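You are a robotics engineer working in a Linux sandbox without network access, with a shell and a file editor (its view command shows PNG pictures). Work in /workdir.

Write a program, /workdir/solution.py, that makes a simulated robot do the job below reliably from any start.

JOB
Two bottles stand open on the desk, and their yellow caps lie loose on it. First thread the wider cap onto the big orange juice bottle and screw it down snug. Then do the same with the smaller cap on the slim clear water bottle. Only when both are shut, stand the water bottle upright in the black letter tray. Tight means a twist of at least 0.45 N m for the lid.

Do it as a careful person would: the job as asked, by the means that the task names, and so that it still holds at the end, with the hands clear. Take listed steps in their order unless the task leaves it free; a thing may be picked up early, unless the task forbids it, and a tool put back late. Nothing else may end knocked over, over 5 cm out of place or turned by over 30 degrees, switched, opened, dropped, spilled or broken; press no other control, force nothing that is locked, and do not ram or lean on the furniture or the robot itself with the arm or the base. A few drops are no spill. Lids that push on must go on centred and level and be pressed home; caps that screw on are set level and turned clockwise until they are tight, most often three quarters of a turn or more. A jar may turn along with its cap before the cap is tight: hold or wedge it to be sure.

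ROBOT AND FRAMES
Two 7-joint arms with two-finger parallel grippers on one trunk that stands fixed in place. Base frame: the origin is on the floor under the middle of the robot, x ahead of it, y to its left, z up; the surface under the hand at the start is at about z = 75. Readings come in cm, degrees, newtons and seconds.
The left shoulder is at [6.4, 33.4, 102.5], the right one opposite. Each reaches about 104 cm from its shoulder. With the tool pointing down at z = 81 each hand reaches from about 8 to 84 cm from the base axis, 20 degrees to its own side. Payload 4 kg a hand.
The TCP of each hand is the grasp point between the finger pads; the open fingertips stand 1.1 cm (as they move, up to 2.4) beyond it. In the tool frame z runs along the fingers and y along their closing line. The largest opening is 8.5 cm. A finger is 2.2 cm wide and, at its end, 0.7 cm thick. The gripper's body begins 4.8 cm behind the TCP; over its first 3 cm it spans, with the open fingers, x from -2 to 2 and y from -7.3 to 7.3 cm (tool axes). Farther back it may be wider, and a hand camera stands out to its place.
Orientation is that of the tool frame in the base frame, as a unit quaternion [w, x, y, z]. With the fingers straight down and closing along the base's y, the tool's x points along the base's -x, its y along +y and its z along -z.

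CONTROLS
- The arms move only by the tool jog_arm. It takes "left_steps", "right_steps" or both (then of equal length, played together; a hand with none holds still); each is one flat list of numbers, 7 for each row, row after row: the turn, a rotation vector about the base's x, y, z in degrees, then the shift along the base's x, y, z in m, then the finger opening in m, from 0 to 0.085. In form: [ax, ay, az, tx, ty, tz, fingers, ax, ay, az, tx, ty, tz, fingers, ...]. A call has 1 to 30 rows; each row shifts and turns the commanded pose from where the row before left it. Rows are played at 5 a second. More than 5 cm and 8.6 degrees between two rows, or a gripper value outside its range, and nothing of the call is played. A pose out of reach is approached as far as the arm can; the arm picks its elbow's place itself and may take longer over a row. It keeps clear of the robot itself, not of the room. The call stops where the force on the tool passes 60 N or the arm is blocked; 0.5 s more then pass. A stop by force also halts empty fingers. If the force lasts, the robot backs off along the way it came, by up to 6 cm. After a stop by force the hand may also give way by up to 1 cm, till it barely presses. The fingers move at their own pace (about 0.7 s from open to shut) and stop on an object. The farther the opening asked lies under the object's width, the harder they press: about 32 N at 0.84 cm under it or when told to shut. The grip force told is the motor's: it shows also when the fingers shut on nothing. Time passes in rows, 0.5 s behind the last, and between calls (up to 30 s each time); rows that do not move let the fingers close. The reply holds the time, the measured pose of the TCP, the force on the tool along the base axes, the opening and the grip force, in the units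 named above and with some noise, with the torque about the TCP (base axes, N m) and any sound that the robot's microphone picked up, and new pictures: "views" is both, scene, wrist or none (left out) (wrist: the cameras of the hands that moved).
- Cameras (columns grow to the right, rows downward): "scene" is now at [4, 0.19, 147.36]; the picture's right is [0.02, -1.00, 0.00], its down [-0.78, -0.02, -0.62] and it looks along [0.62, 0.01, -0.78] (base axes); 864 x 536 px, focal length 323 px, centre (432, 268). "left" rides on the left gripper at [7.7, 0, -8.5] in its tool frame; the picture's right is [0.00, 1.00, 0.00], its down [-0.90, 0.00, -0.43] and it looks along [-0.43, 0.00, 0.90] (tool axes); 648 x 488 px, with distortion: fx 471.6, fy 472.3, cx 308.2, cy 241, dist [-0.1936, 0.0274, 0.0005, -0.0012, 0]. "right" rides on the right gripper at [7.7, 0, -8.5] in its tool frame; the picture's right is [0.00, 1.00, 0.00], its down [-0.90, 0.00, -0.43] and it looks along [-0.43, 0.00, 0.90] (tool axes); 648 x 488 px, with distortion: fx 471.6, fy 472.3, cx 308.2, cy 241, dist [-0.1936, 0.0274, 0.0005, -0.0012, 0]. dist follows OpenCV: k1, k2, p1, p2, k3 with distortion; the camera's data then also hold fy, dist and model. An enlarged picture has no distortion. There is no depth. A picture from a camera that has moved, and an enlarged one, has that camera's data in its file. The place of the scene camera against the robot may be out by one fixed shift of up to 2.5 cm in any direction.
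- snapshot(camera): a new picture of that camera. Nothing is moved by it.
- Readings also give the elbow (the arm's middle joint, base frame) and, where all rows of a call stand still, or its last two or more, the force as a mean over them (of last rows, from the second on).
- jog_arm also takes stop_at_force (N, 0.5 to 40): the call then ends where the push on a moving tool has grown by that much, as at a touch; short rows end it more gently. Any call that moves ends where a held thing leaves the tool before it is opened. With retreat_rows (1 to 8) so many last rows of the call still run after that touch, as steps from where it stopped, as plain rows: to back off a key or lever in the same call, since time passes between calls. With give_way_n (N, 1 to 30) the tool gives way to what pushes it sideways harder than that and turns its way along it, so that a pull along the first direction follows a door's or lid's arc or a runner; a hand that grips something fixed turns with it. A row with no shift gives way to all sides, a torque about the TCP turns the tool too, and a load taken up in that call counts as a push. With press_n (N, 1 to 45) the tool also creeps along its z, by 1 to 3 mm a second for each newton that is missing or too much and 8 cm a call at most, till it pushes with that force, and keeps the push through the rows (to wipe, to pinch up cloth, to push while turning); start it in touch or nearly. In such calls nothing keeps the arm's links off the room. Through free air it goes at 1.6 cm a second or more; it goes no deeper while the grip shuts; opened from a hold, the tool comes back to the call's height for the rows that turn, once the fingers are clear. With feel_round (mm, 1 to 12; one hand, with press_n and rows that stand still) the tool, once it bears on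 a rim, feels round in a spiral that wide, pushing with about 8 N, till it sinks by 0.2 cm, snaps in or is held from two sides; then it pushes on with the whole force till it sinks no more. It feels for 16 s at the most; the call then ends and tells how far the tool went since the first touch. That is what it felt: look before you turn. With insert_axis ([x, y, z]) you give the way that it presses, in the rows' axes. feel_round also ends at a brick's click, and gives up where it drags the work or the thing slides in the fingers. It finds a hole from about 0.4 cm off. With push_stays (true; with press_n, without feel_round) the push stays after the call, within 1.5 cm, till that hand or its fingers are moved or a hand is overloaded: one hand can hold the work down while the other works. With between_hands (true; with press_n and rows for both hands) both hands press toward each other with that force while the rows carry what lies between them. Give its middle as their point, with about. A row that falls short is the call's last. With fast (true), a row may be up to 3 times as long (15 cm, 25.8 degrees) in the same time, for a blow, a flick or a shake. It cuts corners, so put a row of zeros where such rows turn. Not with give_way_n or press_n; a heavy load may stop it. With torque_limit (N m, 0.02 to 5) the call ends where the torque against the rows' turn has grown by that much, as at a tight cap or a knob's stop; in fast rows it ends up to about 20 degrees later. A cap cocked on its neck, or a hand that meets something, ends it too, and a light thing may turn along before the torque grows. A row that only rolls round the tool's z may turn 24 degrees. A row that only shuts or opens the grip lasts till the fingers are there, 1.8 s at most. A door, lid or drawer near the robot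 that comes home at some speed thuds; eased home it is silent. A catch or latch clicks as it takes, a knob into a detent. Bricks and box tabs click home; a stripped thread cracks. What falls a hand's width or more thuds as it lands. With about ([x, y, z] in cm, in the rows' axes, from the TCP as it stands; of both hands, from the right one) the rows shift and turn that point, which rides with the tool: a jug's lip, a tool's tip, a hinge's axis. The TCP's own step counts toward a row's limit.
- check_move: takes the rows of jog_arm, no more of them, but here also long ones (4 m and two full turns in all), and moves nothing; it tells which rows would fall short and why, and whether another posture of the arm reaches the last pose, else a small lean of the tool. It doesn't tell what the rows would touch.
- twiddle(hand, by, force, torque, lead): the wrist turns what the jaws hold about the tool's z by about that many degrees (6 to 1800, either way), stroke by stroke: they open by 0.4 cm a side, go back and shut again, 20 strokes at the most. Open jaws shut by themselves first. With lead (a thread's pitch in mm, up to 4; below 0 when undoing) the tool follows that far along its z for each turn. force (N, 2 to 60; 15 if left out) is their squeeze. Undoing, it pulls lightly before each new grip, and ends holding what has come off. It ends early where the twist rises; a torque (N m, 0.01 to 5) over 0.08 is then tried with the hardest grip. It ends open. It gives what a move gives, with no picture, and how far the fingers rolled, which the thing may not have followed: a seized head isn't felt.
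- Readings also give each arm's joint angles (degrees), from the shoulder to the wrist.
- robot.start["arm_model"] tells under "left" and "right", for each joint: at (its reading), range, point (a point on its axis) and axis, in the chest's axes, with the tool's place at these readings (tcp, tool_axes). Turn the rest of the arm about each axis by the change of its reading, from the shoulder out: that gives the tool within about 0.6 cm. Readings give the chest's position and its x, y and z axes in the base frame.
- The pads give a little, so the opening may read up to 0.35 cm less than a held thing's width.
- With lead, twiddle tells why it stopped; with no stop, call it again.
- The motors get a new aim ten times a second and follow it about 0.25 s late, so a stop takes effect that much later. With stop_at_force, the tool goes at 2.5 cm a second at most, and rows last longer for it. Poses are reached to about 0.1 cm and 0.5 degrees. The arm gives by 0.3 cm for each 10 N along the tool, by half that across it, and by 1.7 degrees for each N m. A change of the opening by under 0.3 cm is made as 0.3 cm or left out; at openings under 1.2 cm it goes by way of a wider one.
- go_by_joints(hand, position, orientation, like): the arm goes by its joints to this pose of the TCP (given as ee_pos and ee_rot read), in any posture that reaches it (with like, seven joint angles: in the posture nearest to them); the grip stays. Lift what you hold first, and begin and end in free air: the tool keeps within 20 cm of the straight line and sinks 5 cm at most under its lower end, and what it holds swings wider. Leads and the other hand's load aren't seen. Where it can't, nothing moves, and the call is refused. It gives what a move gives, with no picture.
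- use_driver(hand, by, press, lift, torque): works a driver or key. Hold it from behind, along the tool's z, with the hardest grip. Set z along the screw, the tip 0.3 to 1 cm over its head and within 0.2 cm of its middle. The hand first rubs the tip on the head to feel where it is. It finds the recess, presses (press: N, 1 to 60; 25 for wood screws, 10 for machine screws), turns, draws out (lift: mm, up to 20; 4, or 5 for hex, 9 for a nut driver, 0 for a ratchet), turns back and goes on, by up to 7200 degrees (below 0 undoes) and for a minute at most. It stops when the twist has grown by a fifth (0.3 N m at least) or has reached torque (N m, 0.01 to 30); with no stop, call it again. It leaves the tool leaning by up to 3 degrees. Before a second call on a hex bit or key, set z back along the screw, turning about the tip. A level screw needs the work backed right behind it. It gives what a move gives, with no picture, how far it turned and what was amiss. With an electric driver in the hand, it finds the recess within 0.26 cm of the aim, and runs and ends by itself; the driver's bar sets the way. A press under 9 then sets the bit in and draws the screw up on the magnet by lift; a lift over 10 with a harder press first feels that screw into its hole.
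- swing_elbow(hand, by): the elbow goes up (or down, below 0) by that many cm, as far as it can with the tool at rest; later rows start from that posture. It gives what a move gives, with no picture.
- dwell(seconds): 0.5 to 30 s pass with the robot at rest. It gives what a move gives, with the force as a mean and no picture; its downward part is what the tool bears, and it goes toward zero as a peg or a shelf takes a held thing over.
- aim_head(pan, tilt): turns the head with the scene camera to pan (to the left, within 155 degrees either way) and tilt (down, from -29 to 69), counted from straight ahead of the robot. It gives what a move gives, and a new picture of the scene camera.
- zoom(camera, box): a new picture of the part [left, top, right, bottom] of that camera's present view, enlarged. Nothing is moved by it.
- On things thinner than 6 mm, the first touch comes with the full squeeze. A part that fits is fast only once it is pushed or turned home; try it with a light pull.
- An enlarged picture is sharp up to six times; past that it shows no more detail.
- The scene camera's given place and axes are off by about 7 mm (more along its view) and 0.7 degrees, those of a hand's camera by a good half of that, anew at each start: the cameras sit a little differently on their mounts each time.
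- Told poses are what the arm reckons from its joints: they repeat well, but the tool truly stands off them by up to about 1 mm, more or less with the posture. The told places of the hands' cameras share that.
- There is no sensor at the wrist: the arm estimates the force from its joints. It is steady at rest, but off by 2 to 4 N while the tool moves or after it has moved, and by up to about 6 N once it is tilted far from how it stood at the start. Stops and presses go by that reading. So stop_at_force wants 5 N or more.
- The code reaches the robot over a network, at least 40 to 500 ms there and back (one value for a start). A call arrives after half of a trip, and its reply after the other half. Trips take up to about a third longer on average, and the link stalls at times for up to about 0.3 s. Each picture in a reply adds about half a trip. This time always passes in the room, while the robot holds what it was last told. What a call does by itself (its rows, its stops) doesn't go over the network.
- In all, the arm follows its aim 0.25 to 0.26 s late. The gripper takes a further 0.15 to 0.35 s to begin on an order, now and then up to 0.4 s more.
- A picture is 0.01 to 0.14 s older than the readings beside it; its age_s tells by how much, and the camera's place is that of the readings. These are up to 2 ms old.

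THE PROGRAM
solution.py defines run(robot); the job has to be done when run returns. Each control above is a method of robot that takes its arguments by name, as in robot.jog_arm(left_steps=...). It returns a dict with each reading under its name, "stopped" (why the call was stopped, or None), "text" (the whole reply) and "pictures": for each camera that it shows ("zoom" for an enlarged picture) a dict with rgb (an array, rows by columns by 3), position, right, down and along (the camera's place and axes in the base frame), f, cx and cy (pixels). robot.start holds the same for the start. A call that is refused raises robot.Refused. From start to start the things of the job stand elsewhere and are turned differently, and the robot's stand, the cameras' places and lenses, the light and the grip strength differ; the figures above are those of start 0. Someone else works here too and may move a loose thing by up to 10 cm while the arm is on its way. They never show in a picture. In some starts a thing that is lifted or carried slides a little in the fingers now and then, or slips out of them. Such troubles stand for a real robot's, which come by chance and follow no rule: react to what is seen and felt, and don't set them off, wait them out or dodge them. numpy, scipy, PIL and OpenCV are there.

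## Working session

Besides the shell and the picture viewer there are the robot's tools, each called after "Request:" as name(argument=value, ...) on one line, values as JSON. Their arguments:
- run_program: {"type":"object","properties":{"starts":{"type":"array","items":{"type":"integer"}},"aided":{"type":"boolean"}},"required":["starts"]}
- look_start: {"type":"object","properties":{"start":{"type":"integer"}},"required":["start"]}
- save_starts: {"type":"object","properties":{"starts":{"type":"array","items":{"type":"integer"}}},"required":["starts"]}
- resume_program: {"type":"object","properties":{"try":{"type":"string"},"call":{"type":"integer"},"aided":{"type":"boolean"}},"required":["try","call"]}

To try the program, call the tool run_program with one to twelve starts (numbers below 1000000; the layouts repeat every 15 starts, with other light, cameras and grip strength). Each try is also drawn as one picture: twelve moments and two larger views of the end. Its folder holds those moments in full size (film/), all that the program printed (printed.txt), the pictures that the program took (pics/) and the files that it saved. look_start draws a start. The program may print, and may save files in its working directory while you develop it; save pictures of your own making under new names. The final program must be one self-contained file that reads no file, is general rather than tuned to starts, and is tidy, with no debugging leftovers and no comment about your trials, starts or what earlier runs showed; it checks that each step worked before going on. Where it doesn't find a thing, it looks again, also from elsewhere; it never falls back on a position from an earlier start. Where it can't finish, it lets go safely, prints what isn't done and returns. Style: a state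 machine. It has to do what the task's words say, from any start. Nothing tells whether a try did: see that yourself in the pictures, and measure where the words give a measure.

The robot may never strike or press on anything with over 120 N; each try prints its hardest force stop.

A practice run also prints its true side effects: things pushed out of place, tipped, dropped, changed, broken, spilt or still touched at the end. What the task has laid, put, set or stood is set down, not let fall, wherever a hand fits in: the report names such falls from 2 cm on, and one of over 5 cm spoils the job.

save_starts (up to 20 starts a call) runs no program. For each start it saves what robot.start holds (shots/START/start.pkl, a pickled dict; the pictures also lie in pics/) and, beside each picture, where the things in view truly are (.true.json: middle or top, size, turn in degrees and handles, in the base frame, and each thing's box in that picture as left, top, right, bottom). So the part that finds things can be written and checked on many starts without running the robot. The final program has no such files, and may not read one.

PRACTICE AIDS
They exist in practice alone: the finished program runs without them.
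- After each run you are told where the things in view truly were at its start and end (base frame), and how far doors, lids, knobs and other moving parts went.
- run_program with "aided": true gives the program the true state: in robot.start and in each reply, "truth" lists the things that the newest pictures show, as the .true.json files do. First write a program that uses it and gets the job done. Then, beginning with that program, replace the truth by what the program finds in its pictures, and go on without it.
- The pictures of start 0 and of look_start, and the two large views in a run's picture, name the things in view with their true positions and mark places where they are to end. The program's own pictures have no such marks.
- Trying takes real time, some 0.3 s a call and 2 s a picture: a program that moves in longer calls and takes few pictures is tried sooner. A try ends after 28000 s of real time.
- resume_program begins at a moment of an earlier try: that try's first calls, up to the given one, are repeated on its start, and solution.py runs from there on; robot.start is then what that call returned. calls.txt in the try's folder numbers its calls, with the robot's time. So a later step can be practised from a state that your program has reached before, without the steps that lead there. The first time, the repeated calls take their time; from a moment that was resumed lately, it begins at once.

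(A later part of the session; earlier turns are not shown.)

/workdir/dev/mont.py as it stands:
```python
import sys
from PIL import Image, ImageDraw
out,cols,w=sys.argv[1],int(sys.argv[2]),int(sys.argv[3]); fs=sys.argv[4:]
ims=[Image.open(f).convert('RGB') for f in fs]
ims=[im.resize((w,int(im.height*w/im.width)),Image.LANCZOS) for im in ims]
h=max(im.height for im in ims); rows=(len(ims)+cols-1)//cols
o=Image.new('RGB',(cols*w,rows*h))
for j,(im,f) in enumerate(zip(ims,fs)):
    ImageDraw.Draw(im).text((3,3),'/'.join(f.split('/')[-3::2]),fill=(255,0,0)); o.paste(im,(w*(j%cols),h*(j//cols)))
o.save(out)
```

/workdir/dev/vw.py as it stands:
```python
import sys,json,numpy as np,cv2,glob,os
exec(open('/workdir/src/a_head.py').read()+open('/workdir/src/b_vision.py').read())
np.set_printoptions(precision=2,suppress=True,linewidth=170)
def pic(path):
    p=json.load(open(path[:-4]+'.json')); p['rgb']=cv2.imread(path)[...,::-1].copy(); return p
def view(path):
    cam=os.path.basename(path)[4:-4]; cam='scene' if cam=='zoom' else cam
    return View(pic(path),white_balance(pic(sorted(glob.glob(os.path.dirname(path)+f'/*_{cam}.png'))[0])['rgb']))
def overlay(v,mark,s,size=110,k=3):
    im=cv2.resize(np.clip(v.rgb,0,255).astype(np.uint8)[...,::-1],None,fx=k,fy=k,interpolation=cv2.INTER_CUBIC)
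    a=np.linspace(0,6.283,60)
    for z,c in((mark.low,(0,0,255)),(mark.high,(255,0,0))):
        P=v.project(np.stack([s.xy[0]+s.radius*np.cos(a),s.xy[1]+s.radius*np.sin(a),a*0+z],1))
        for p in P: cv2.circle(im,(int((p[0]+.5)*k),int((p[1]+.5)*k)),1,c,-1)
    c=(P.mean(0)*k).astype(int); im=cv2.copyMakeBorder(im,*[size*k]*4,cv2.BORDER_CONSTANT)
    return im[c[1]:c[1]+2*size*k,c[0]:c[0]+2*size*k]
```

```bash
cd /workdir && awk '/\] fetch_cap/{f=1} f{print} /\[321 s\] choose/{if(f)exit}' runs/043_start310/log.txt | grep -v zoom | cut -c1-200 | head -120; ls runs/043_start310/pics | grep png | tr '\n' ' '
```

```text
>>> [78 s] fetch_cap
#36 jog_arm {} t=82.0 right n=11 p=[36.4, -28.71, 103.48] g=6.2/0.1 F=[0.2, 0.4, -0.5] Tz=0.11 q=[88, -3, 79, 109, 3, 71, -64] (l [42.74, -6.9, 91.05] 6.12 Fz=13.7 Tz=-0.03)
#37 snapshot {'camera': 'right'}
#38 jog_arm {} t=85.8 right n=12 p=[36.32, -28.7, 103.55] g=6.24/0.1 F=[-0.4, -0.6, 1.3] Tz=-0.15 q=[127, -50, 62, 109, 44, 98, 56] (l [42.74, -6.9, 91.05] 6.12 Fz=13.8 Tz=-0.04)
#39 snapshot {'camera': 'right'}
#40 jog_arm {} t=89.2 right n=9 p=[36.31, -28.7, 103.57] g=6.24/0.1 F=[0.3, 0.8, -0.1] Tz=-0.02 q=[84, -3, 75, 109, 3, 71, -10] (l [42.74, -6.91, 91.05] 6.12 Fz=15.8 Tz=0.0)
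#41 jog_arm {} t=90.5 right n=3 p=[36.92, -29.24, 103.49] g=6.24/0.0 F=[-1.3, -0.7, 0.9] Tz=0.02 q=[82, 1, 79, 109, -2, 71, -3] (l [42.74, -6.91, 91.05] 6.12 Fz=15.6 Tz=-0.07)
#42 jog_arm {'stop_at_force': 15.0} t=99.8 right n=10 p=[36.82, -29.19, 83.4] g=6.2/0.0 F=[1.3, -1.4, 2.2] Tz=0.08 q=[47, 29, 55, 130, -39, 39, 35] (l [42.74, -6.92, 91.05] 6.12 Fz=13.8 Tz=-0.06)
#43 snapshot {'camera': 'right'}
#44 jog_arm {} t=101.8 right n=4 p=[36.87, -29.22, 80.53] g=6.24/0.1 F=[-0.3, -1.9, -0.3] Tz=-0.01 q=[42, 32, 48, 132, -46, 34, 42] (l [42.74, -6.92, 91.05] 6.12 Fz=13.6 Tz=0.07)
#45 jog_arm {'stop_at_force': 9.0} t=105.6 right n=15 p=[36.89, -29.16, 77.34] g=6.2/0.1 F=[0.2, -1.5, 0.7] Tz=-0.02 q=[37, 37, 42, 133, -55, 29, 49] (l [42.74, -6.93, 91.05] 6.12 Fz=13.7 Tz=-0.06)
#46 jog_arm {} t=107.5 right n=3 p=[36.86, -29.14, 77.38] g=4.05/37.2 F=[-0.1, -1.6, 0.6] Tz=-0.02 q=[37, 37, 42, 133, -55, 29, 49] (l [42.74, -6.93, 91.05] 6.12 Fz=13.8 Tz=0.03)
#47 snapshot {'camera': 'right'}
#48 jog_arm {} t=111.7 right n=16 p=[36.86, -29.15, 103.47] g=2.95/0.0 F=[-0.3, -0.5, 0.2] Tz=-0.06 q=[83, 0, 79, 109, 0, 71, -5] (l [42.74, -6.94, 91.05] 6.12 Fz=15.6 Tz=0.06) || heard: thud | stoppe
      truth #48 lid4.1 [44.7, -21.0, 78.1] yaw 152.0 tilt 98
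>>> fetch_cap: stopped in row 16 (right hand): the held thing left the tool; the commanded pose is now the measured one
>>> [112 s] recover
#49 jog_arm {} t=113.7 right n=3 p=[36.83, -29.12, 103.47] g=5.19/0.0 F=[-0.7, 0.6, 0.4] Tz=0.05 q=[83, 0, 78, 109, 0, 71, -5] (l [42.74, -6.94, 91.05] 6.12 Fz=15.4 Tz=0.06)
      truth #49 lid4.1 [50.2, -14.9, 75.7] yaw -175.0 tilt 180
#50 jog_arm {} t=115.5 right n=5 p=[36.89, -29.14, 111.01] g=5.19/0.1 F=[-0.5, -1.3, 1.4] Tz=-0.11 q=[83, -6, 70, 97, 6, 85, -14] (l [42.74, -6.94, 91.05] 6.12 Fz=15.4 Tz=-0.07)
#51 jog_arm {} t=117.5 right n=3 p=[36.87, -29.13, 111.01] g=8.53/0.0 F=[-0.7, -0.4, 2.3] Tz=-0.12 q=[83, -6, 70, 97, 6, 85, -14] (l [42.74, -6.94, 91.05] 6.12 Fz=15.5 Tz=-0.08)
#52 jog_arm {'press_n': 1.0, 'insert_axis': [0, 0, -1]} t=120.7 left n=12 p=[42.77, -6.92, 91.08] g=6.12/36.1 F=[0.3, -3.9, 0.8] Tz=0.04 q=[-3, 59, -26, 100, -68, 62, -29] (r [36.89, -29.14, 111.0] 8.
#53 jog_arm {} t=122.5 left n=3 p=[42.77, -6.93, 91.08] g=8.53/0.2 F=[0.5, -4.0, 0.7] Tz=0.05 q=[-3, 59, -26, 100, -68, 62, -29] (r [36.89, -29.14, 111.0] 8.53 Fz=2.3 Tz=-0.1)
#54 jog_arm {} t=124.1 left n=4 p=[42.63, -6.88, 93.46] g=8.53/0.2 F=[-0.2, -2.6, -1.2] Tz=0.2 q=[-3, 56, -26, 101, -68, 63, -32] (r [36.89, -29.14, 111.0] 8.53 Fz=2.3 Tz=-0.1)
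#55 jog_arm {} t=126.3 left n=7 p=[44.85, -0.15, 96.47] g=8.53/0.1 F=[-0.7, -3.9, -1.3] Tz=0.36 q=[-10, 53, -24, 99, -62, 71, -37] (r [36.89, -29.14, 111.0] 8.53 Fz=2.3 Tz=-0.12)
#56 jog_arm {} t=129.5 left n=12 p=[47.56, 9.21, 108.99] g=8.53/0.1 F=[0.4, -3.4, -2.9] Tz=0.14 q=[-19, 41, -22, 89, -57, 90, -52] (r [36.89, -29.14, 111.0] 8.53 Fz=0.6 Tz=-0.13)
>>> [130 s] survey
#57 go_by_joints [17.0, 18.0, 88.0, 81.0, -18.0, 98.0, -157.0] t=135.7 left n=0 p=[30.03, 57.97, 115.97] g=8.53/0.1 F=[0.3, -0.4, -0.1] Tz=0.03 q=[23, 15, 92, 83, -16, 98, -158] (r [36.9, -29.14, 111.
#58 go_by_joints [17.0, 18.0, 88.0, 81.0, -18.0, 98.0, -157.0] t=144.0 right n=0 p=[30.0, -58.01, 115.98] g=8.53/0.1 F=[-0.2, -1.6, -0.4] Tz=-0.02 q=[22, 16, 92, 82, -16, 98, -157] (l [30.03, 57.97, 1
#59 snapshot {'camera': 'scene'}
#66 go_by_joints [2.0, -5.0, 0.0, 99.0, 0.0, 85.0, -140.0] t=153.2 right n=0 p=[33.89, -31.87, 110.98] g=8.53/0.1 F=[-0.4, -2.2, 0.0] Tz=0.05 q=[8, -5, 5, 99, 0, 86, -141] (l [30.03, 57.98, 115.96] 8.
#67 snapshot {'camera': 'right'}
#68 go_by_joints [19.0, 17.0, -0.0, 75.0, -0.0, 89.0, -142.0] t=156.0 right n=0 p=[47.31, -18.75, 110.98] g=8.53/0.1 F=[0.0, -1.7, 2.6] Tz=0.03 q=[18, 17, -2, 74, 0, 89, -142] (l [30.01, 57.99, 115.96
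#69 snapshot {'camera': 'right'}
#70 go_by_joints [40.0, 7.0, -0.0, 87.0, -0.0, 86.0, -141.0] t=158.7 right n=0 p=[33.61, -9.53, 111.01] g=8.53/0.0 F=[-1.0, -1.6, 1.2] Tz=0.09 q=[38, 7, -2, 88, 0, 86, -142] (l [30.02, 57.98, 115.96] 
#71 snapshot {'camera': 'right'}
#72 go_by_joints [56.0, 17.0, 0.0, 75.0, -0.0, 88.0, -142.0] t=161.1 right n=0 p=[30.5, 3.03, 110.98] g=8.53/0.0 F=[0.8, -0.7, -0.6] Tz=-0.08 q=[56, 17, 0, 74, 0, 89, -142] (l [30.01, 57.99, 115.96] 8
#73 snapshot {'camera': 'right'}
>>> [161 s] choose [42.5 -7.4] [30.4  7. ] [ 49.6 -15.5] [34.7 -5.8]
>>> [161 s] lay_out_cap
#74 go_by_joints [10.0, 23.0, 0.0, 68.0, -18.0, 92.0, -78.0] t=168.1 right n=0 p=[49.85, -15.88, 110.97] g=8.53/0.1 F=[-1.4, -1.3, 0.5] Tz=-0.1 q=[10, 24, 1, 68, -18, 93, -78] (l [30.03, 57.97, 115.96
#75 jog_arm {} t=169.9 right n=3 p=[49.82, -15.86, 110.97] g=6.31/0.2 F=[-0.3, -1.2, 0.8] Tz=-0.09 q=[10, 23, 1, 68, -18, 92, -78] (l [30.03, 57.98, 115.96] 8.53 Fz=1.4 Tz=0.23)
#76 jog_arm {} t=171.7 right n=5 p=[49.77, -15.96, 103.53] g=6.31/0.0 F=[0.0, -2.5, 0.4] Tz=-0.12 q=[10, 25, 1, 80, -18, 80, -74] (l [30.03, 57.98, 115.96] 8.53 Fz=1.5 Tz=0.21)
#77 jog_arm {'stop_at_force': 15.0} t=180.4 right n=10 p=[49.85, -15.87, 84.69] g=6.31/0.1 F=[-0.5, -1.3, -0.4] Tz=-0.26 q=[9, 37, -1, 97, -22, 52, -63] (l [30.03, 57.97, 115.96] 8.53 Fz=1.5 Tz=0.22)
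#78 snapshot {'camera': 'right'}
#79 jog_arm {'stop_at_force': 15.0} t=183.5 right n=4 p=[50.4, -15.86, 81.2] g=6.31/0.1 F=[-0.2, 0.0, -0.3] Tz=-0.04 q=[9, 41, -1, 97, -23, 48, -61] (l [30.03, 57.97, 115.96] 8.53 Fz=1.5 Tz=0.22)
#80 snapshot {'camera': 'right'}
#81 jog_arm {'stop_at_force': 9.0} t=188.1 right n=17 p=[50.42, -15.9, 77.55] g=6.31/0.1 F=[-0.6, -0.5, 0.7] Tz=-0.06 q=[8, 45, -2, 98, -24, 43, -59] (l [30.03, 57.98, 115.96] 8.53 Fz=1.5 Tz=0.2)
#82 jog_arm {} t=190.1 right n=3 p=[50.43, -15.91, 77.58] g=4.0/37.3 F=[-0.6, -0.5, 0.9] Tz=-0.04 q=[8, 45, -2, 98, -24, 43, -59] (l [30.02, 57.97, 115.96] 8.53 Fz=1.6 Tz=0.22)
#83 jog_arm {} t=192.3 right n=7 p=[50.47, -15.81, 80.34] g=4.0/37.2 F=[-0.3, -0.6, 1.0] Tz=-0.22 q=[9, 42, -1, 97, -24, 47, -61] (l [30.03, 57.97, 115.96] 8.53 Fz=1.5 Tz=0.21)
      truth #83 lid4.1 [50.2, -14.9, 78.5] yaw -174.0 tilt 180
#84 jog_arm {} t=194.7 right n=8 p=[57.14, -15.45, 80.38] g=4.0/37.6 F=[-0.5, -1.8, 0.8] Tz=-0.13 q=[8, 49, -1, 82, -21, 55, -64] (l [30.03, 57.97, 115.96] 8.53 Fz=1.5 Tz=0.21)
      truth #84 lid4.1 [56.8, -14.5, 78.5] yaw -174.0 tilt 180
#85 jog_arm {'stop_at_force': 7.0} t=198.4 right n=17 p=[57.17, -15.42, 77.5] g=3.96/36.7 F=[-1.8, 0.3, 2.5] Tz=-0.15 q=[8, 51, -1, 83, -22, 52, -62] (l [30.03, 57.97, 115.96] 8.53 Fz=1.6 Tz=0.22) || 
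      truth #85 lid4.1 [56.9, -14.5, 75.9] yaw -172.0 tilt 176
#86 jog_arm {} t=200.4 right n=3 p=[57.16, -15.41, 77.5] g=6.29/0.0 F=[-1.5, 0.2, 2.3] Tz=-0.14 q=[8, 51, -1, 83, -22, 52, -62] (l [30.03, 57.98, 115.96] 8.53 Fz=1.7 Tz=0.23)
      truth #86 lid4.1 [56.9, -14.5, 75.7] yaw -172.0 tilt 180
#87 jog_arm {} t=203.6 right n=12 p=[57.14, -15.44, 103.49] g=6.29/0.1 F=[-0.7, -1.8, 0.5] Tz=-0.12 q=[10, 35, 2, 62, -19, 87, -75] (l [30.03, 57.97, 115.96] 8.53 Fz=1.4 Tz=0.21)
#88 jog_arm {} t=205.4 right n=5 p=[57.15, -15.42, 111.03] g=6.29/0.0 F=[-0.7, -0.5, -0.9] Tz=-0.28 q=[10, 35, 2, 48, -19, 100, -79] (l [30.02, 57.97, 115.96] 8.53 Fz=1.4 Tz=0.22)
#89 jog_arm {} t=207.2 right n=3 p=[57.15, -15.42, 111.02] g=8.53/0.0 F=[-0.5, -0.6, -0.7] Tz=-0.26 q=[10, 35, 2, 48, -19, 100, -79] (l [30.03, 57.97, 115.96] 8.53 Fz=1.5 Tz=0.23)
>>> [207 s] choose [42.5 -7.4] [30.4  7. ] [ 57. -15.] [34.7 -5.8]
>>> [207 s] turn_cap_over
#90 go_by_joints [6.0, 36.0, 23.0, 63.0, -55.0, 102.0, -68.0] t=210.7 right n=0 p=[57.16, -16.08, 111.05] g=8.53/0.0 F=[-1.3, 0.0, 0.4] Tz=-0.33 q=[6, 35, 22, 64, -54, 101, -68] (l [30.03, 57.97, 115.
#91 jog_arm {} t=212.5 right n=3 p=[57.16, -16.06, 111.05] g=6.24/0.0 F=[-1.2, 0.0, 0.7] Tz=-0.3 q=[6, 35, 22, 64, -54, 101, -68] (l [30.03, 57.98, 115.96] 8.53 Fz=1.5 Tz=0.22)
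#92 jog_arm {} t=214.2 right n=5 p=[57.18, -16.02, 103.41] g=6.24/0.0 F=[-1.9, 0.3, 1.6] Tz=-0.32 q=[6, 38, 21, 73, -54, 93, -60] (l [30.03, 57.98, 115.96] 8.53 Fz=1.6 Tz=0.21)
#93 jog_arm {'stop_at_force': 15.0} t=223.1 right n=10 p=[57.17, -16.12, 84.65] g=6.24/0.2 F=[-0.2, -0.6, 0.4] Tz=-0.2 q=[5, 52, 18, 84, -59, 77, -40] (l [30.03, 57.97, 115.96] 8.53 Fz=1.6 Tz=0.21)
#94 snapshot {'camera': 'right'}
#95 jog_arm {'stop_at_force': 15.0} t=226.1 right n=4 p=[57.12, -16.1, 81.23] g=6.24/0.1 F=[-1.1, 0.1, 1.1] Tz=-0.16 q=[5, 56, 18, 85, -61, 75, -37] (l [30.03, 57.97, 115.96] 8.53 Fz=1.5 Tz=0.21)
#96 snapshot {'camera': 'right'}
#97 jog_arm {} t=227.9 right n=3 p=[57.13, -16.35, 81.24] g=6.24/0.0 F=[-1.0, -1.2, 1.0] Tz=-0.25 q=[5, 56, 18, 85, -61, 75, -37] (l [30.02, 57.98, 115.96] 8.53 Fz=1.4 Tz=0.23)
#98 jog_arm {'stop_at_force': 9.0} t=232.1 right n=17 p=[57.09, -16.4, 77.62] g=6.24/0.2 F=[-1.5, -0.4, 0.6] Tz=-0.28 q=[4, 59, 17, 85, -62, 72, -34] (l [30.03, 57.97, 115.96] 8.53 Fz=1.5 Tz=0.22)
#99 jog_arm {} t=234.6 right n=3 p=[57.09, -16.4, 77.64] g=4.0/37.4 F=[-1.7, -0.6, 0.5] Tz=-0.3 q=[4, 59, 17, 85, -62, 72, -34] (l [30.03, 57.97, 115.96] 8.53 Fz=1.5 Tz=0.22)
#100 jog_arm {} t=236.8 right n=7 p=[57.07, -16.36, 80.33] g=4.0/37.7 F=[-0.3, 0.3, 0.2] Tz=-0.1 q=[5, 56, 18, 85, -61, 74, -36] (l [30.02, 57.97, 115.96] 8.53 Fz=1.4 Tz=0.22)
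      truth #100 lid4.1 [56.8, -14.5, 78.4] yaw -171.0 tilt 180
#101 jog_arm {} t=241.4 right n=19 p=[56.75, -14.16, 80.34] g=4.0/37.4 F=[0.4, -0.5, 2.1] Tz=0.19 q=[65, 74, 59, 67, -14, 75, -103] (l [30.02, 57.97, 115.96] 8.53 Fz=1.6 Tz=0.17)
      truth #101 lid4.1 [57.0, -15.9, 78.5] yaw -171.0 tilt 90
#102 jog_arm {'stop_at_force': 7.0} t=244.0 right n=17 p=[56.77, -14.14, 78.87] g=4.0/37.4 F=[1.6, -2.4, 2.0] Tz=0.25 q=[64, 75, 58, 67, -15, 74, -104] (l [30.03, 57.97, 115.96] 8.53 Fz=1.5 Tz=0.16) |
      truth #102 lid4.1 [57.1, -15.9, 77.0] yaw -171.0 tilt 88
#103 jog_arm {'stop_at_force': 7.0} t=245.5 right n=11 p=[56.76, -14.12, 78.87] g=4.0/37.6 F=[0.7, -2.1, 2.1] Tz=0.32 q=[64, 75, 58, 66, -15, 74, -104] (l [30.02, 57.97, 115.96] 8.53 Fz=2.0 Tz=0.16) |
#104 jog_arm {} t=247.4 right n=3 p=[56.76, -14.11, 78.87] g=6.29/0.0 F=[1.0, -2.2, 1.7] Tz=0.31 q=[64, 75, 58, 66, -15, 74, -104] (l [30.03, 57.97, 115.96] 8.53 Fz=2.0 Tz=0.16)
      truth #104 lid4.1 [57.1, -15.9, 77.0] yaw -171.0 tilt 90
#105 jog_arm {} t=250.6 right n=12 p=[56.71, -14.22, 103.47] g=6.29/0.1 F=[1.2, -3.0, -0.4] Tz=0.04 q=[63, 57, 65, 54, -5, 96, -93] (l [30.03, 57.97, 115.96] 8.53 Fz=2.1 Tz=0.15)
#106 jog_arm {} t=252.4 right n=5 p=[56.58, -14.32, 111.02] g=6.29/0.0 F=[1.1, -2.2, 1.1] Tz=0.01 q=[59, 54, 66, 42, -2, 106, -89] (l [30.02, 57.97, 115.96] 8.53 Fz=2.2 Tz=0.17)
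#107 jog_arm {} t=254.2 right n=3 p=[56.58, -14.32, 111.01] g=8.53/0.1 F=[1.2, -2.2, 1.4] Tz=0.01 q=[59, 54, 66, 42, -2, 106, -89] (l [30.03, 57.98, 115.96] 8.53 Fz=2.1 Tz=0.16)
>>> [254 s] survey
#108 go_by_joints [17.0, 18.0, 88.0, 81.0, -18.0, 98.0, -157.0] t=258.7 right n=0 p=[29.99, -58.03, 115.98] g=8.53/0.1 F=[0.6, -2.1, 1.0] Tz=-0.08 q=[23, 16, 93, 82, -16, 98, -157] (l [30.03, 57.97, 1
#109 snapshot {'camera': 'scene'}
#116 go_by_joints [17.0, 27.0, -0.0, 59.0, -0.0, 94.0, -142.0] t=268.1 right n=0 p=[54.55, -18.53, 111.06] g=8.53/0.0 F=[-0.3, -2.1, 0.6] Tz=-0.08 q=[16, 27, 0, 59, 0, 94, -142] (l [30.03, 57.98, 115.
#117 snapshot {'camera': 'right'}
#118 go_by_joints [38.0, 7.0, -0.0, 87.0, -0.0, 86.0, -141.0] t=271.0 right n=0 p=[34.74, -10.21, 111.03] g=8.53/0.1 F=[0.4, -0.9, 0.8] Tz=0.05 q=[36, 7, -2, 87, 0, 86, -142] (l [30.02, 57.97, 115.96]
#119 snapshot {'camera': 'right'}
#120 go_by_joints [56.0, 17.0, 0.0, 75.0, -0.0, 88.0, -142.0] t=273.5 right n=0 p=[30.51, 3.04, 110.99] g=8.53/0.1 F=[-0.2, -0.6, 0.8] Tz=-0.02 q=[56, 17, 0, 75, 0, 88, -142] (l [30.02, 57.98, 115.96]
#121 snapshot {'camera': 'right'}
>>> [274 s] choose [42.5 -7.4] [30.4  7. ] [ 56.6 -16.5] [34.7 -5.8]
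>>> [274 s] turn_cap_over
#122 go_by_joints [-6.0, 34.0, -0.0, 64.0, -43.0, 95.0, -73.0] t=278.6 right n=0 p=[56.77, -17.56, 111.04] g=8.53/0.1 F=[-2.2, 0.9, 1.2] Tz=-0.39 q=[-7, 34, 0, 64, -43, 95, -73] (l [30.03, 57.97, 115.
#123 jog_arm {} t=280.4 right n=3 p=[56.77, -17.55, 111.02] g=6.24/0.1 F=[-2.3, 0.9, 1.1] Tz=-0.38 q=[-7, 34, 0, 64, -43, 95, -73] (l [30.02, 57.97, 115.96] 8.53 Fz=1.7 Tz=0.11)
#124 jog_arm {} t=282.2 right n=5 p=[56.79, -17.51, 103.46] g=6.24/0.1 F=[-0.7, -0.2, -0.3] Tz=-0.19 q=[-7, 37, 0, 73, -43, 86, -65] (l [30.03, 57.97, 115.96] 8.53 Fz=1.8 Tz=0.1)
#125 jog_arm {'stop_at_force': 15.0} t=291.0 right n=10 p=[56.78, -17.55, 84.65] g=6.24/0.1 F=[-0.5, -0.8, 2.1] Tz=-0.1 q=[-8, 51, -2, 85, -46, 68, -48] (l [30.03, 57.97, 115.96] 8.53 Fz=1.9 Tz=0.1)
#126 snapshot {'camera': 'right'}
#127 jog_arm {'stop_at_force': 15.0} t=294.0 right n=4 p=[57.29, -17.55, 81.16] g=6.24/0.1 F=[0.4, -1.1, 0.7] Tz=-0.17 q=[-8, 55, -2, 84, -47, 65, -45] (l [30.02, 57.98, 115.96] 8.53 Fz=1.9 Tz=0.1)
#128 snapshot {'camera': 'right'}
>>> turn_cap_over: the wide cap isn't to be seen
>>> [294 s] recover
#129 jog_arm {} t=297.5 right n=11 p=[57.28, -17.55, 103.54] g=6.24/0.0 F=[-0.8, -0.9, 1.2] Tz=-0.35 q=[-7, 37, 0, 72, -43, 86, -66] (l [30.03, 57.97, 115.96] 8.53 Fz=1.8 Tz=0.09)
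#130 jog_arm {} t=299.2 right n=5 p=[57.28, -17.59, 111.0] g=6.24/0.0 F=[-1.9, -3.2, -0.1] Tz=-0.41 q=[-7, 35, 0, 63, -43, 95, -74] (l [30.03, 57.97, 115.96] 8.53 Fz=1.5 Tz=0.09)
#131 jog_arm {} t=301.3 right n=3 p=[57.28, -17.59, 110.98] g=8.53/0.0 F=[-2.1, -3.0, -0.2] Tz=-0.43 q=[-7, 35, 0, 63, -43, 95, -74] (l [30.03, 57.97, 115.96] 8.53 Fz=1.5 Tz=0.1)
>>> [301 s] survey
#132 go_by_joints [17.0, 18.0, 88.0, 81.0, -18.0, 98.0, -157.0] t=306.5 right n=0 p=[29.99, -58.02, 115.99] g=8.53/0.0 F=[1.4, -1.2, 0.4] Tz=-0.03 q=[22, 15, 92, 82, -16, 98, -158] (l [30.03, 57.97, 1
#133 snapshot {'camera': 'scene'}
#140 go_by_joints [15.0, 27.0, -0.0, 59.0, 0.0, 94.0, -142.0] t=315.9 right n=0 p=[54.74, -19.65, 110.97] g=8.53/0.0 F=[0.3, -0.9, 1.7] Tz=0.02 q=[15, 27, 0, 59, 0, 94, -142] (l [30.02, 57.98, 115.96]
#141 snapshot {'camera': 'right'}
#142 go_by_joints [32.0, 14.0, 0.0, 79.0, -0.0, 87.0, -142.0] t=318.7 right n=0 p=[41.11, -11.1, 111.01] g=8.53/0.0 F=[1.2, -1.9, -0.4] Tz=0.13 q=[31, 14, -1, 79, 0, 87, -142] (l [30.02, 57.97, 115.96
#143 snapshot {'camera': 'right'}
#144 go_by_joints [55.0, 17.0, -0.0, 74.0, 0.0, 89.0, -142.0] t=321.4 right n=0 p=[31.44, 2.88, 111.0] g=8.53/0.0 F=[0.2, -1.1, 0.0] Tz=-0.18 q=[54, 18, 0, 74, 0, 89, -142] (l [30.02, 57.98, 115.96] 8
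#145 snapshot {'camera': 'right'}
>>> [321 s] choose [42.6 -7.4] [30.4  7. ] [ 56.6 -16.4] [34.6 -5.7]
000_left.png 000_right.png 000_scene.png 004_scene.png 005_zoom.png 006_zoom.png 007_zoom.png 008_zoom.png 009_zoom.png 010_zoom.png 013_right.png 015_right.png 018_right.png 022_right.png 024_right.png 027_right.png 031_right.png 034_right.png 036_right.png 041_right.png 044_right.png 046_right.png 049_right.png 054_right.png 059_right.png 075_scene.png 076_zoom.png 077_zoom.png 078_zoom.png 079_zoom.png 080_zoom.png 081_zoom.png 084_right.png 086_right.png 088_right.png 090_right.png 097_right.png 100_right.png 117_right.png 119_right.png 134_scene.png 135_zoom.png 136_zoom.png 137_zoom.png 138_zoom.png 139_zoom.png 140_zoom.png 142_right.png 144_right.png 147_right.png 153_right.png 155_right.png 161_scene.png 162_zoom.png 163_zoom.png 164_zoom.png 165_zoom.png 166_zoom.png 167_zoom.png 169_right.png 171_right.png 173_right.png 179_right.png 181_right.png 187_scene.png 188_zoom.png 189_zoom.png 190_zoom.png 191_zoom.png 192_zoom.png 193_zoom.png 195_right.png 197_right.png 199_right.png 205_right.png 207_right.png 213_scene.png 214_zoom.png 215_zoom.png 216_zoom.png 217_zoom.png 218_zoom.png 219_zoom.png 221_right.png 223_right.png 225_right.png 231_right.png 233_right.png 239_scene.png 240_zoom.png 241_zoom.png 242_zoom.png 243_zoom.png 244_zoom.png 245_zoom.png 247_right.png 249_right.png 251_right.png 257_right.png 259_right.png 
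```

```bash
cd /workdir && python3 dev/mont.py /tmp/m.png 3 540 runs/043_start310/pics/{153,155,179,181,207,259}_right.png; cat dev/edge.py | head -40; cat dev/lib.py
```

```text
import sys; sys.path.insert(0,'/workdir/dev')
from vw import *
from multiprocessing import Pool
cv2.setNumThreads(1)
J,W=make_bottles()
def one(f):
    v=view(f); out=[]
    for cap in (J.cap,W.cap):
        s=v.find(cap.mark); v.dbg=[]
        e=v.find_on_edge(cap.mark)
        ang=lambda xy: np.degrees(np.arctan2(distance(v.origin,xy),v.origin[2]-76))
        out.append((f,cap.name,s and (s.xy,ang(s.xy),v.inside_shade(cap.mark,s.xy),v.origin[2]-76),e and (e,ang(e[0])),v.dbg))
    return out
if __name__=='__main__':
    fs=sum([sorted(glob.glob(p+'/pics/*_right.png')+glob.glob(p+'/pics/*_left.png')) for p in sys.argv[1:]],[])
    R=sum(Pool(os.cpu_count()).map(one,fs,8),[])
    import pickle; pickle.dump(R,open('/tmp/edge.pkl','wb'))
    print(len(fs))
    for f,n,s,e,d in R:
        if e: print('EDGE',f,n,e,np.round(d[-1][1:3],3),'flat',s is not None)
    sh=np.array([s[1:] for f,n,s,e,d in R if s])
    for lo,hi in((0,15),(15,28),(28,40),(40,90)):
        print(lo,hi,np.histogram(sh[(sh[:,0]>=lo)&(sh[:,0]<hi),1],np.arange(0.4,1.11,0.05))[0])
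import numpy as np, math, pickle
from scipy.spatial.transform import Rotation as Rot
np.set_printoptions(precision=2, suppress=True, linewidth=160)
def q2R(q): return Rot.from_quat([q[1],q[2],q[3],q[0]]).as_matrix()
def R2q(R):
    x,y,z,w=Rot.from_matrix(R).as_quat(); return [float(w),float(x),float(y),float(z)]
def rz(a):
    a=math.radians(a); c,s=math.cos(a),math.sin(a); return np.array([[c,-s,0],[s,c,0],[0,0,1.]])
def ry(a):
    a=math.radians(a); c,s=math.cos(a),math.sin(a); return np.array([[c,0,s],[0,1,0],[-s,0,c]])
DOWN=np.diag([-1.,1,-1])
def tool(yaw,pitch=90): return rz(yaw)@ry(pitch-90)@DOWN
def rod(a,t):
    K=np.array([[0,-a[2],a[1]],[a[2],0,-a[0]],[-a[1],a[0],0]]); return np.eye(3)+math.sin(t)*K+(1-math.cos(t))*K@K
class Arm:
    def __init__(s,start,h):
        m=start['arm_model'][h]; C=np.array(start['chest axes']).T; c=np.array(start['chest position'])
        s.at=np.array(m['at']); s.rng=np.array(m['range']); s.P=np.array(m['point'])@C.T+c
        s.A=np.array(m['axis'])@C.T; s.A/=np.linalg.norm(s.A,axis=1)[:,None]
        s.t=C@np.array(m['tcp'])+c; s.R=Rot.from_matrix(C@np.array(m['tool_axes']).T).as_matrix()
    def fk(s,q):
        R=np.eye(3); t=np.zeros(3); P=[];A=[]
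        for i in range(7):
            P.append(R@s.P[i]+t); A.append(R@s.A[i])
            Ri=rod(s.A[i],math.radians(q[i]-s.at[i])); t=t+R@(s.P[i]-Ri@s.P[i]); R=R@Ri
        return R@s.t+t,R@s.R,np.array(P),np.array(A)
    def ik(s,p,R,q0,it=80):
        q=np.array(q0,float)
        for _ in range(it):
            t,Rc,P,A=s.fk(q)
            e=np.r_[p-t,20*Rot.from_matrix(R@Rc.T).as_rotvec()]
            if np.linalg.norm(e)<0.02: return q
            J=np.r_[np.cross(A,t-P).T,20*A.T]
            d=J.T@np.linalg.solve(J@J.T+4*np.eye(6),e); d*=min(1,0.3/np.abs(d).max())
            q=np.clip(q+np.degrees(d),s.rng[:,0]+3,s.rng[:,1]-3)
        return None
class Bot:
    def __init__(s,robot):
        s.r=robot; s.s=robot.start; s.grip={h:min(.085,s.s[h+'_finger_gap']/100) for h in('left','right')}
    def pos(s,h): return np.array(s.s[h+'_ee_pos'])
    def rot(s,h): return q2R(s.s[h+'_ee_rot'])
    def show(s,h,tag=''):
        r=s.s
        print(f"[{r['clock']:.1f}] {tag} {h} p={s.pos(h)} gap={r[h+'_finger_gap']} gf={r[h+'_grasp_force']} F={r[h+'_wrist_force']} T={r[h+'_wrist_torque']} q={r[h+'_joint angles']} stop={r['stopped']}")
    def rows(s,h,rows,**k):
        s.s=s.r.jog_arm(**{h+'_steps':[float(v) for r in rows for v in r]},**k); return s.s
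    def move(s,h,p,R=None,grip=None,step=4.,astep=7.,**k):
        if grip is not None: s.grip[h]=grip/100
        d=np.array(p,float)-s.pos(h); w=np.zeros(3) if R is None else np.degrees(Rot.from_matrix(R@s.rot(h).T).as_rotvec())
        n=max(1,math.ceil(np.linalg.norm(d)/step),math.ceil(np.linalg.norm(w)/astep))
        row=[*(w/n),*(d/n/100),s.grip[h]]
        while n>0:
            m=min(n,30); n-=m
            kk=dict(k)
            if n>0: kk.pop('views',None)
            s.rows(h,[row]*m,**kk)
            if s.s['stopped']: break
        return s.s
    def fingers(s,h,g,**k):
        s.grip[h]=g/100; return s.rows(h,[[0]*6+[g/100]]*3,**k)
    def joints(s,h,p,R,like=None):
        k={} if like is None else {'like':[float(v) for v in like]}
        s.s=s.r.go_by_joints(hand=h,position=[float(v) for v in p],orientation=R2q(R),**k); return s.s
def best(arm,p,R,qn,q7=None):
    rng=np.random.default_rng(0); out=[]
    for k in range(30):
        q0=np.array([rng.uniform(-90,90),rng.uniform(0,60),rng.uniform(-40,40),rng.uniform(40,120),rng.uniform(-170,170),rng.uniform(-100,100),rng.uniform(-170,170)])
        q=arm.ik(p,R,q0)
        if q is not None:
            m=np.min(np.minimum(q-arm.rng[:,0],arm.rng[:,1]-q)); e=arm.fk(q)[2][3][2]
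            out.append((-min(m,30)*3-e+0.02*np.abs(q-qn).sum(),q))
    return min(out,key=lambda o:o[0])[1]
def extra(s):
    return [l for l in s['text'].split('\n') if not l.startswith(('left_','right_','chest','head','clock','truth'))]
```

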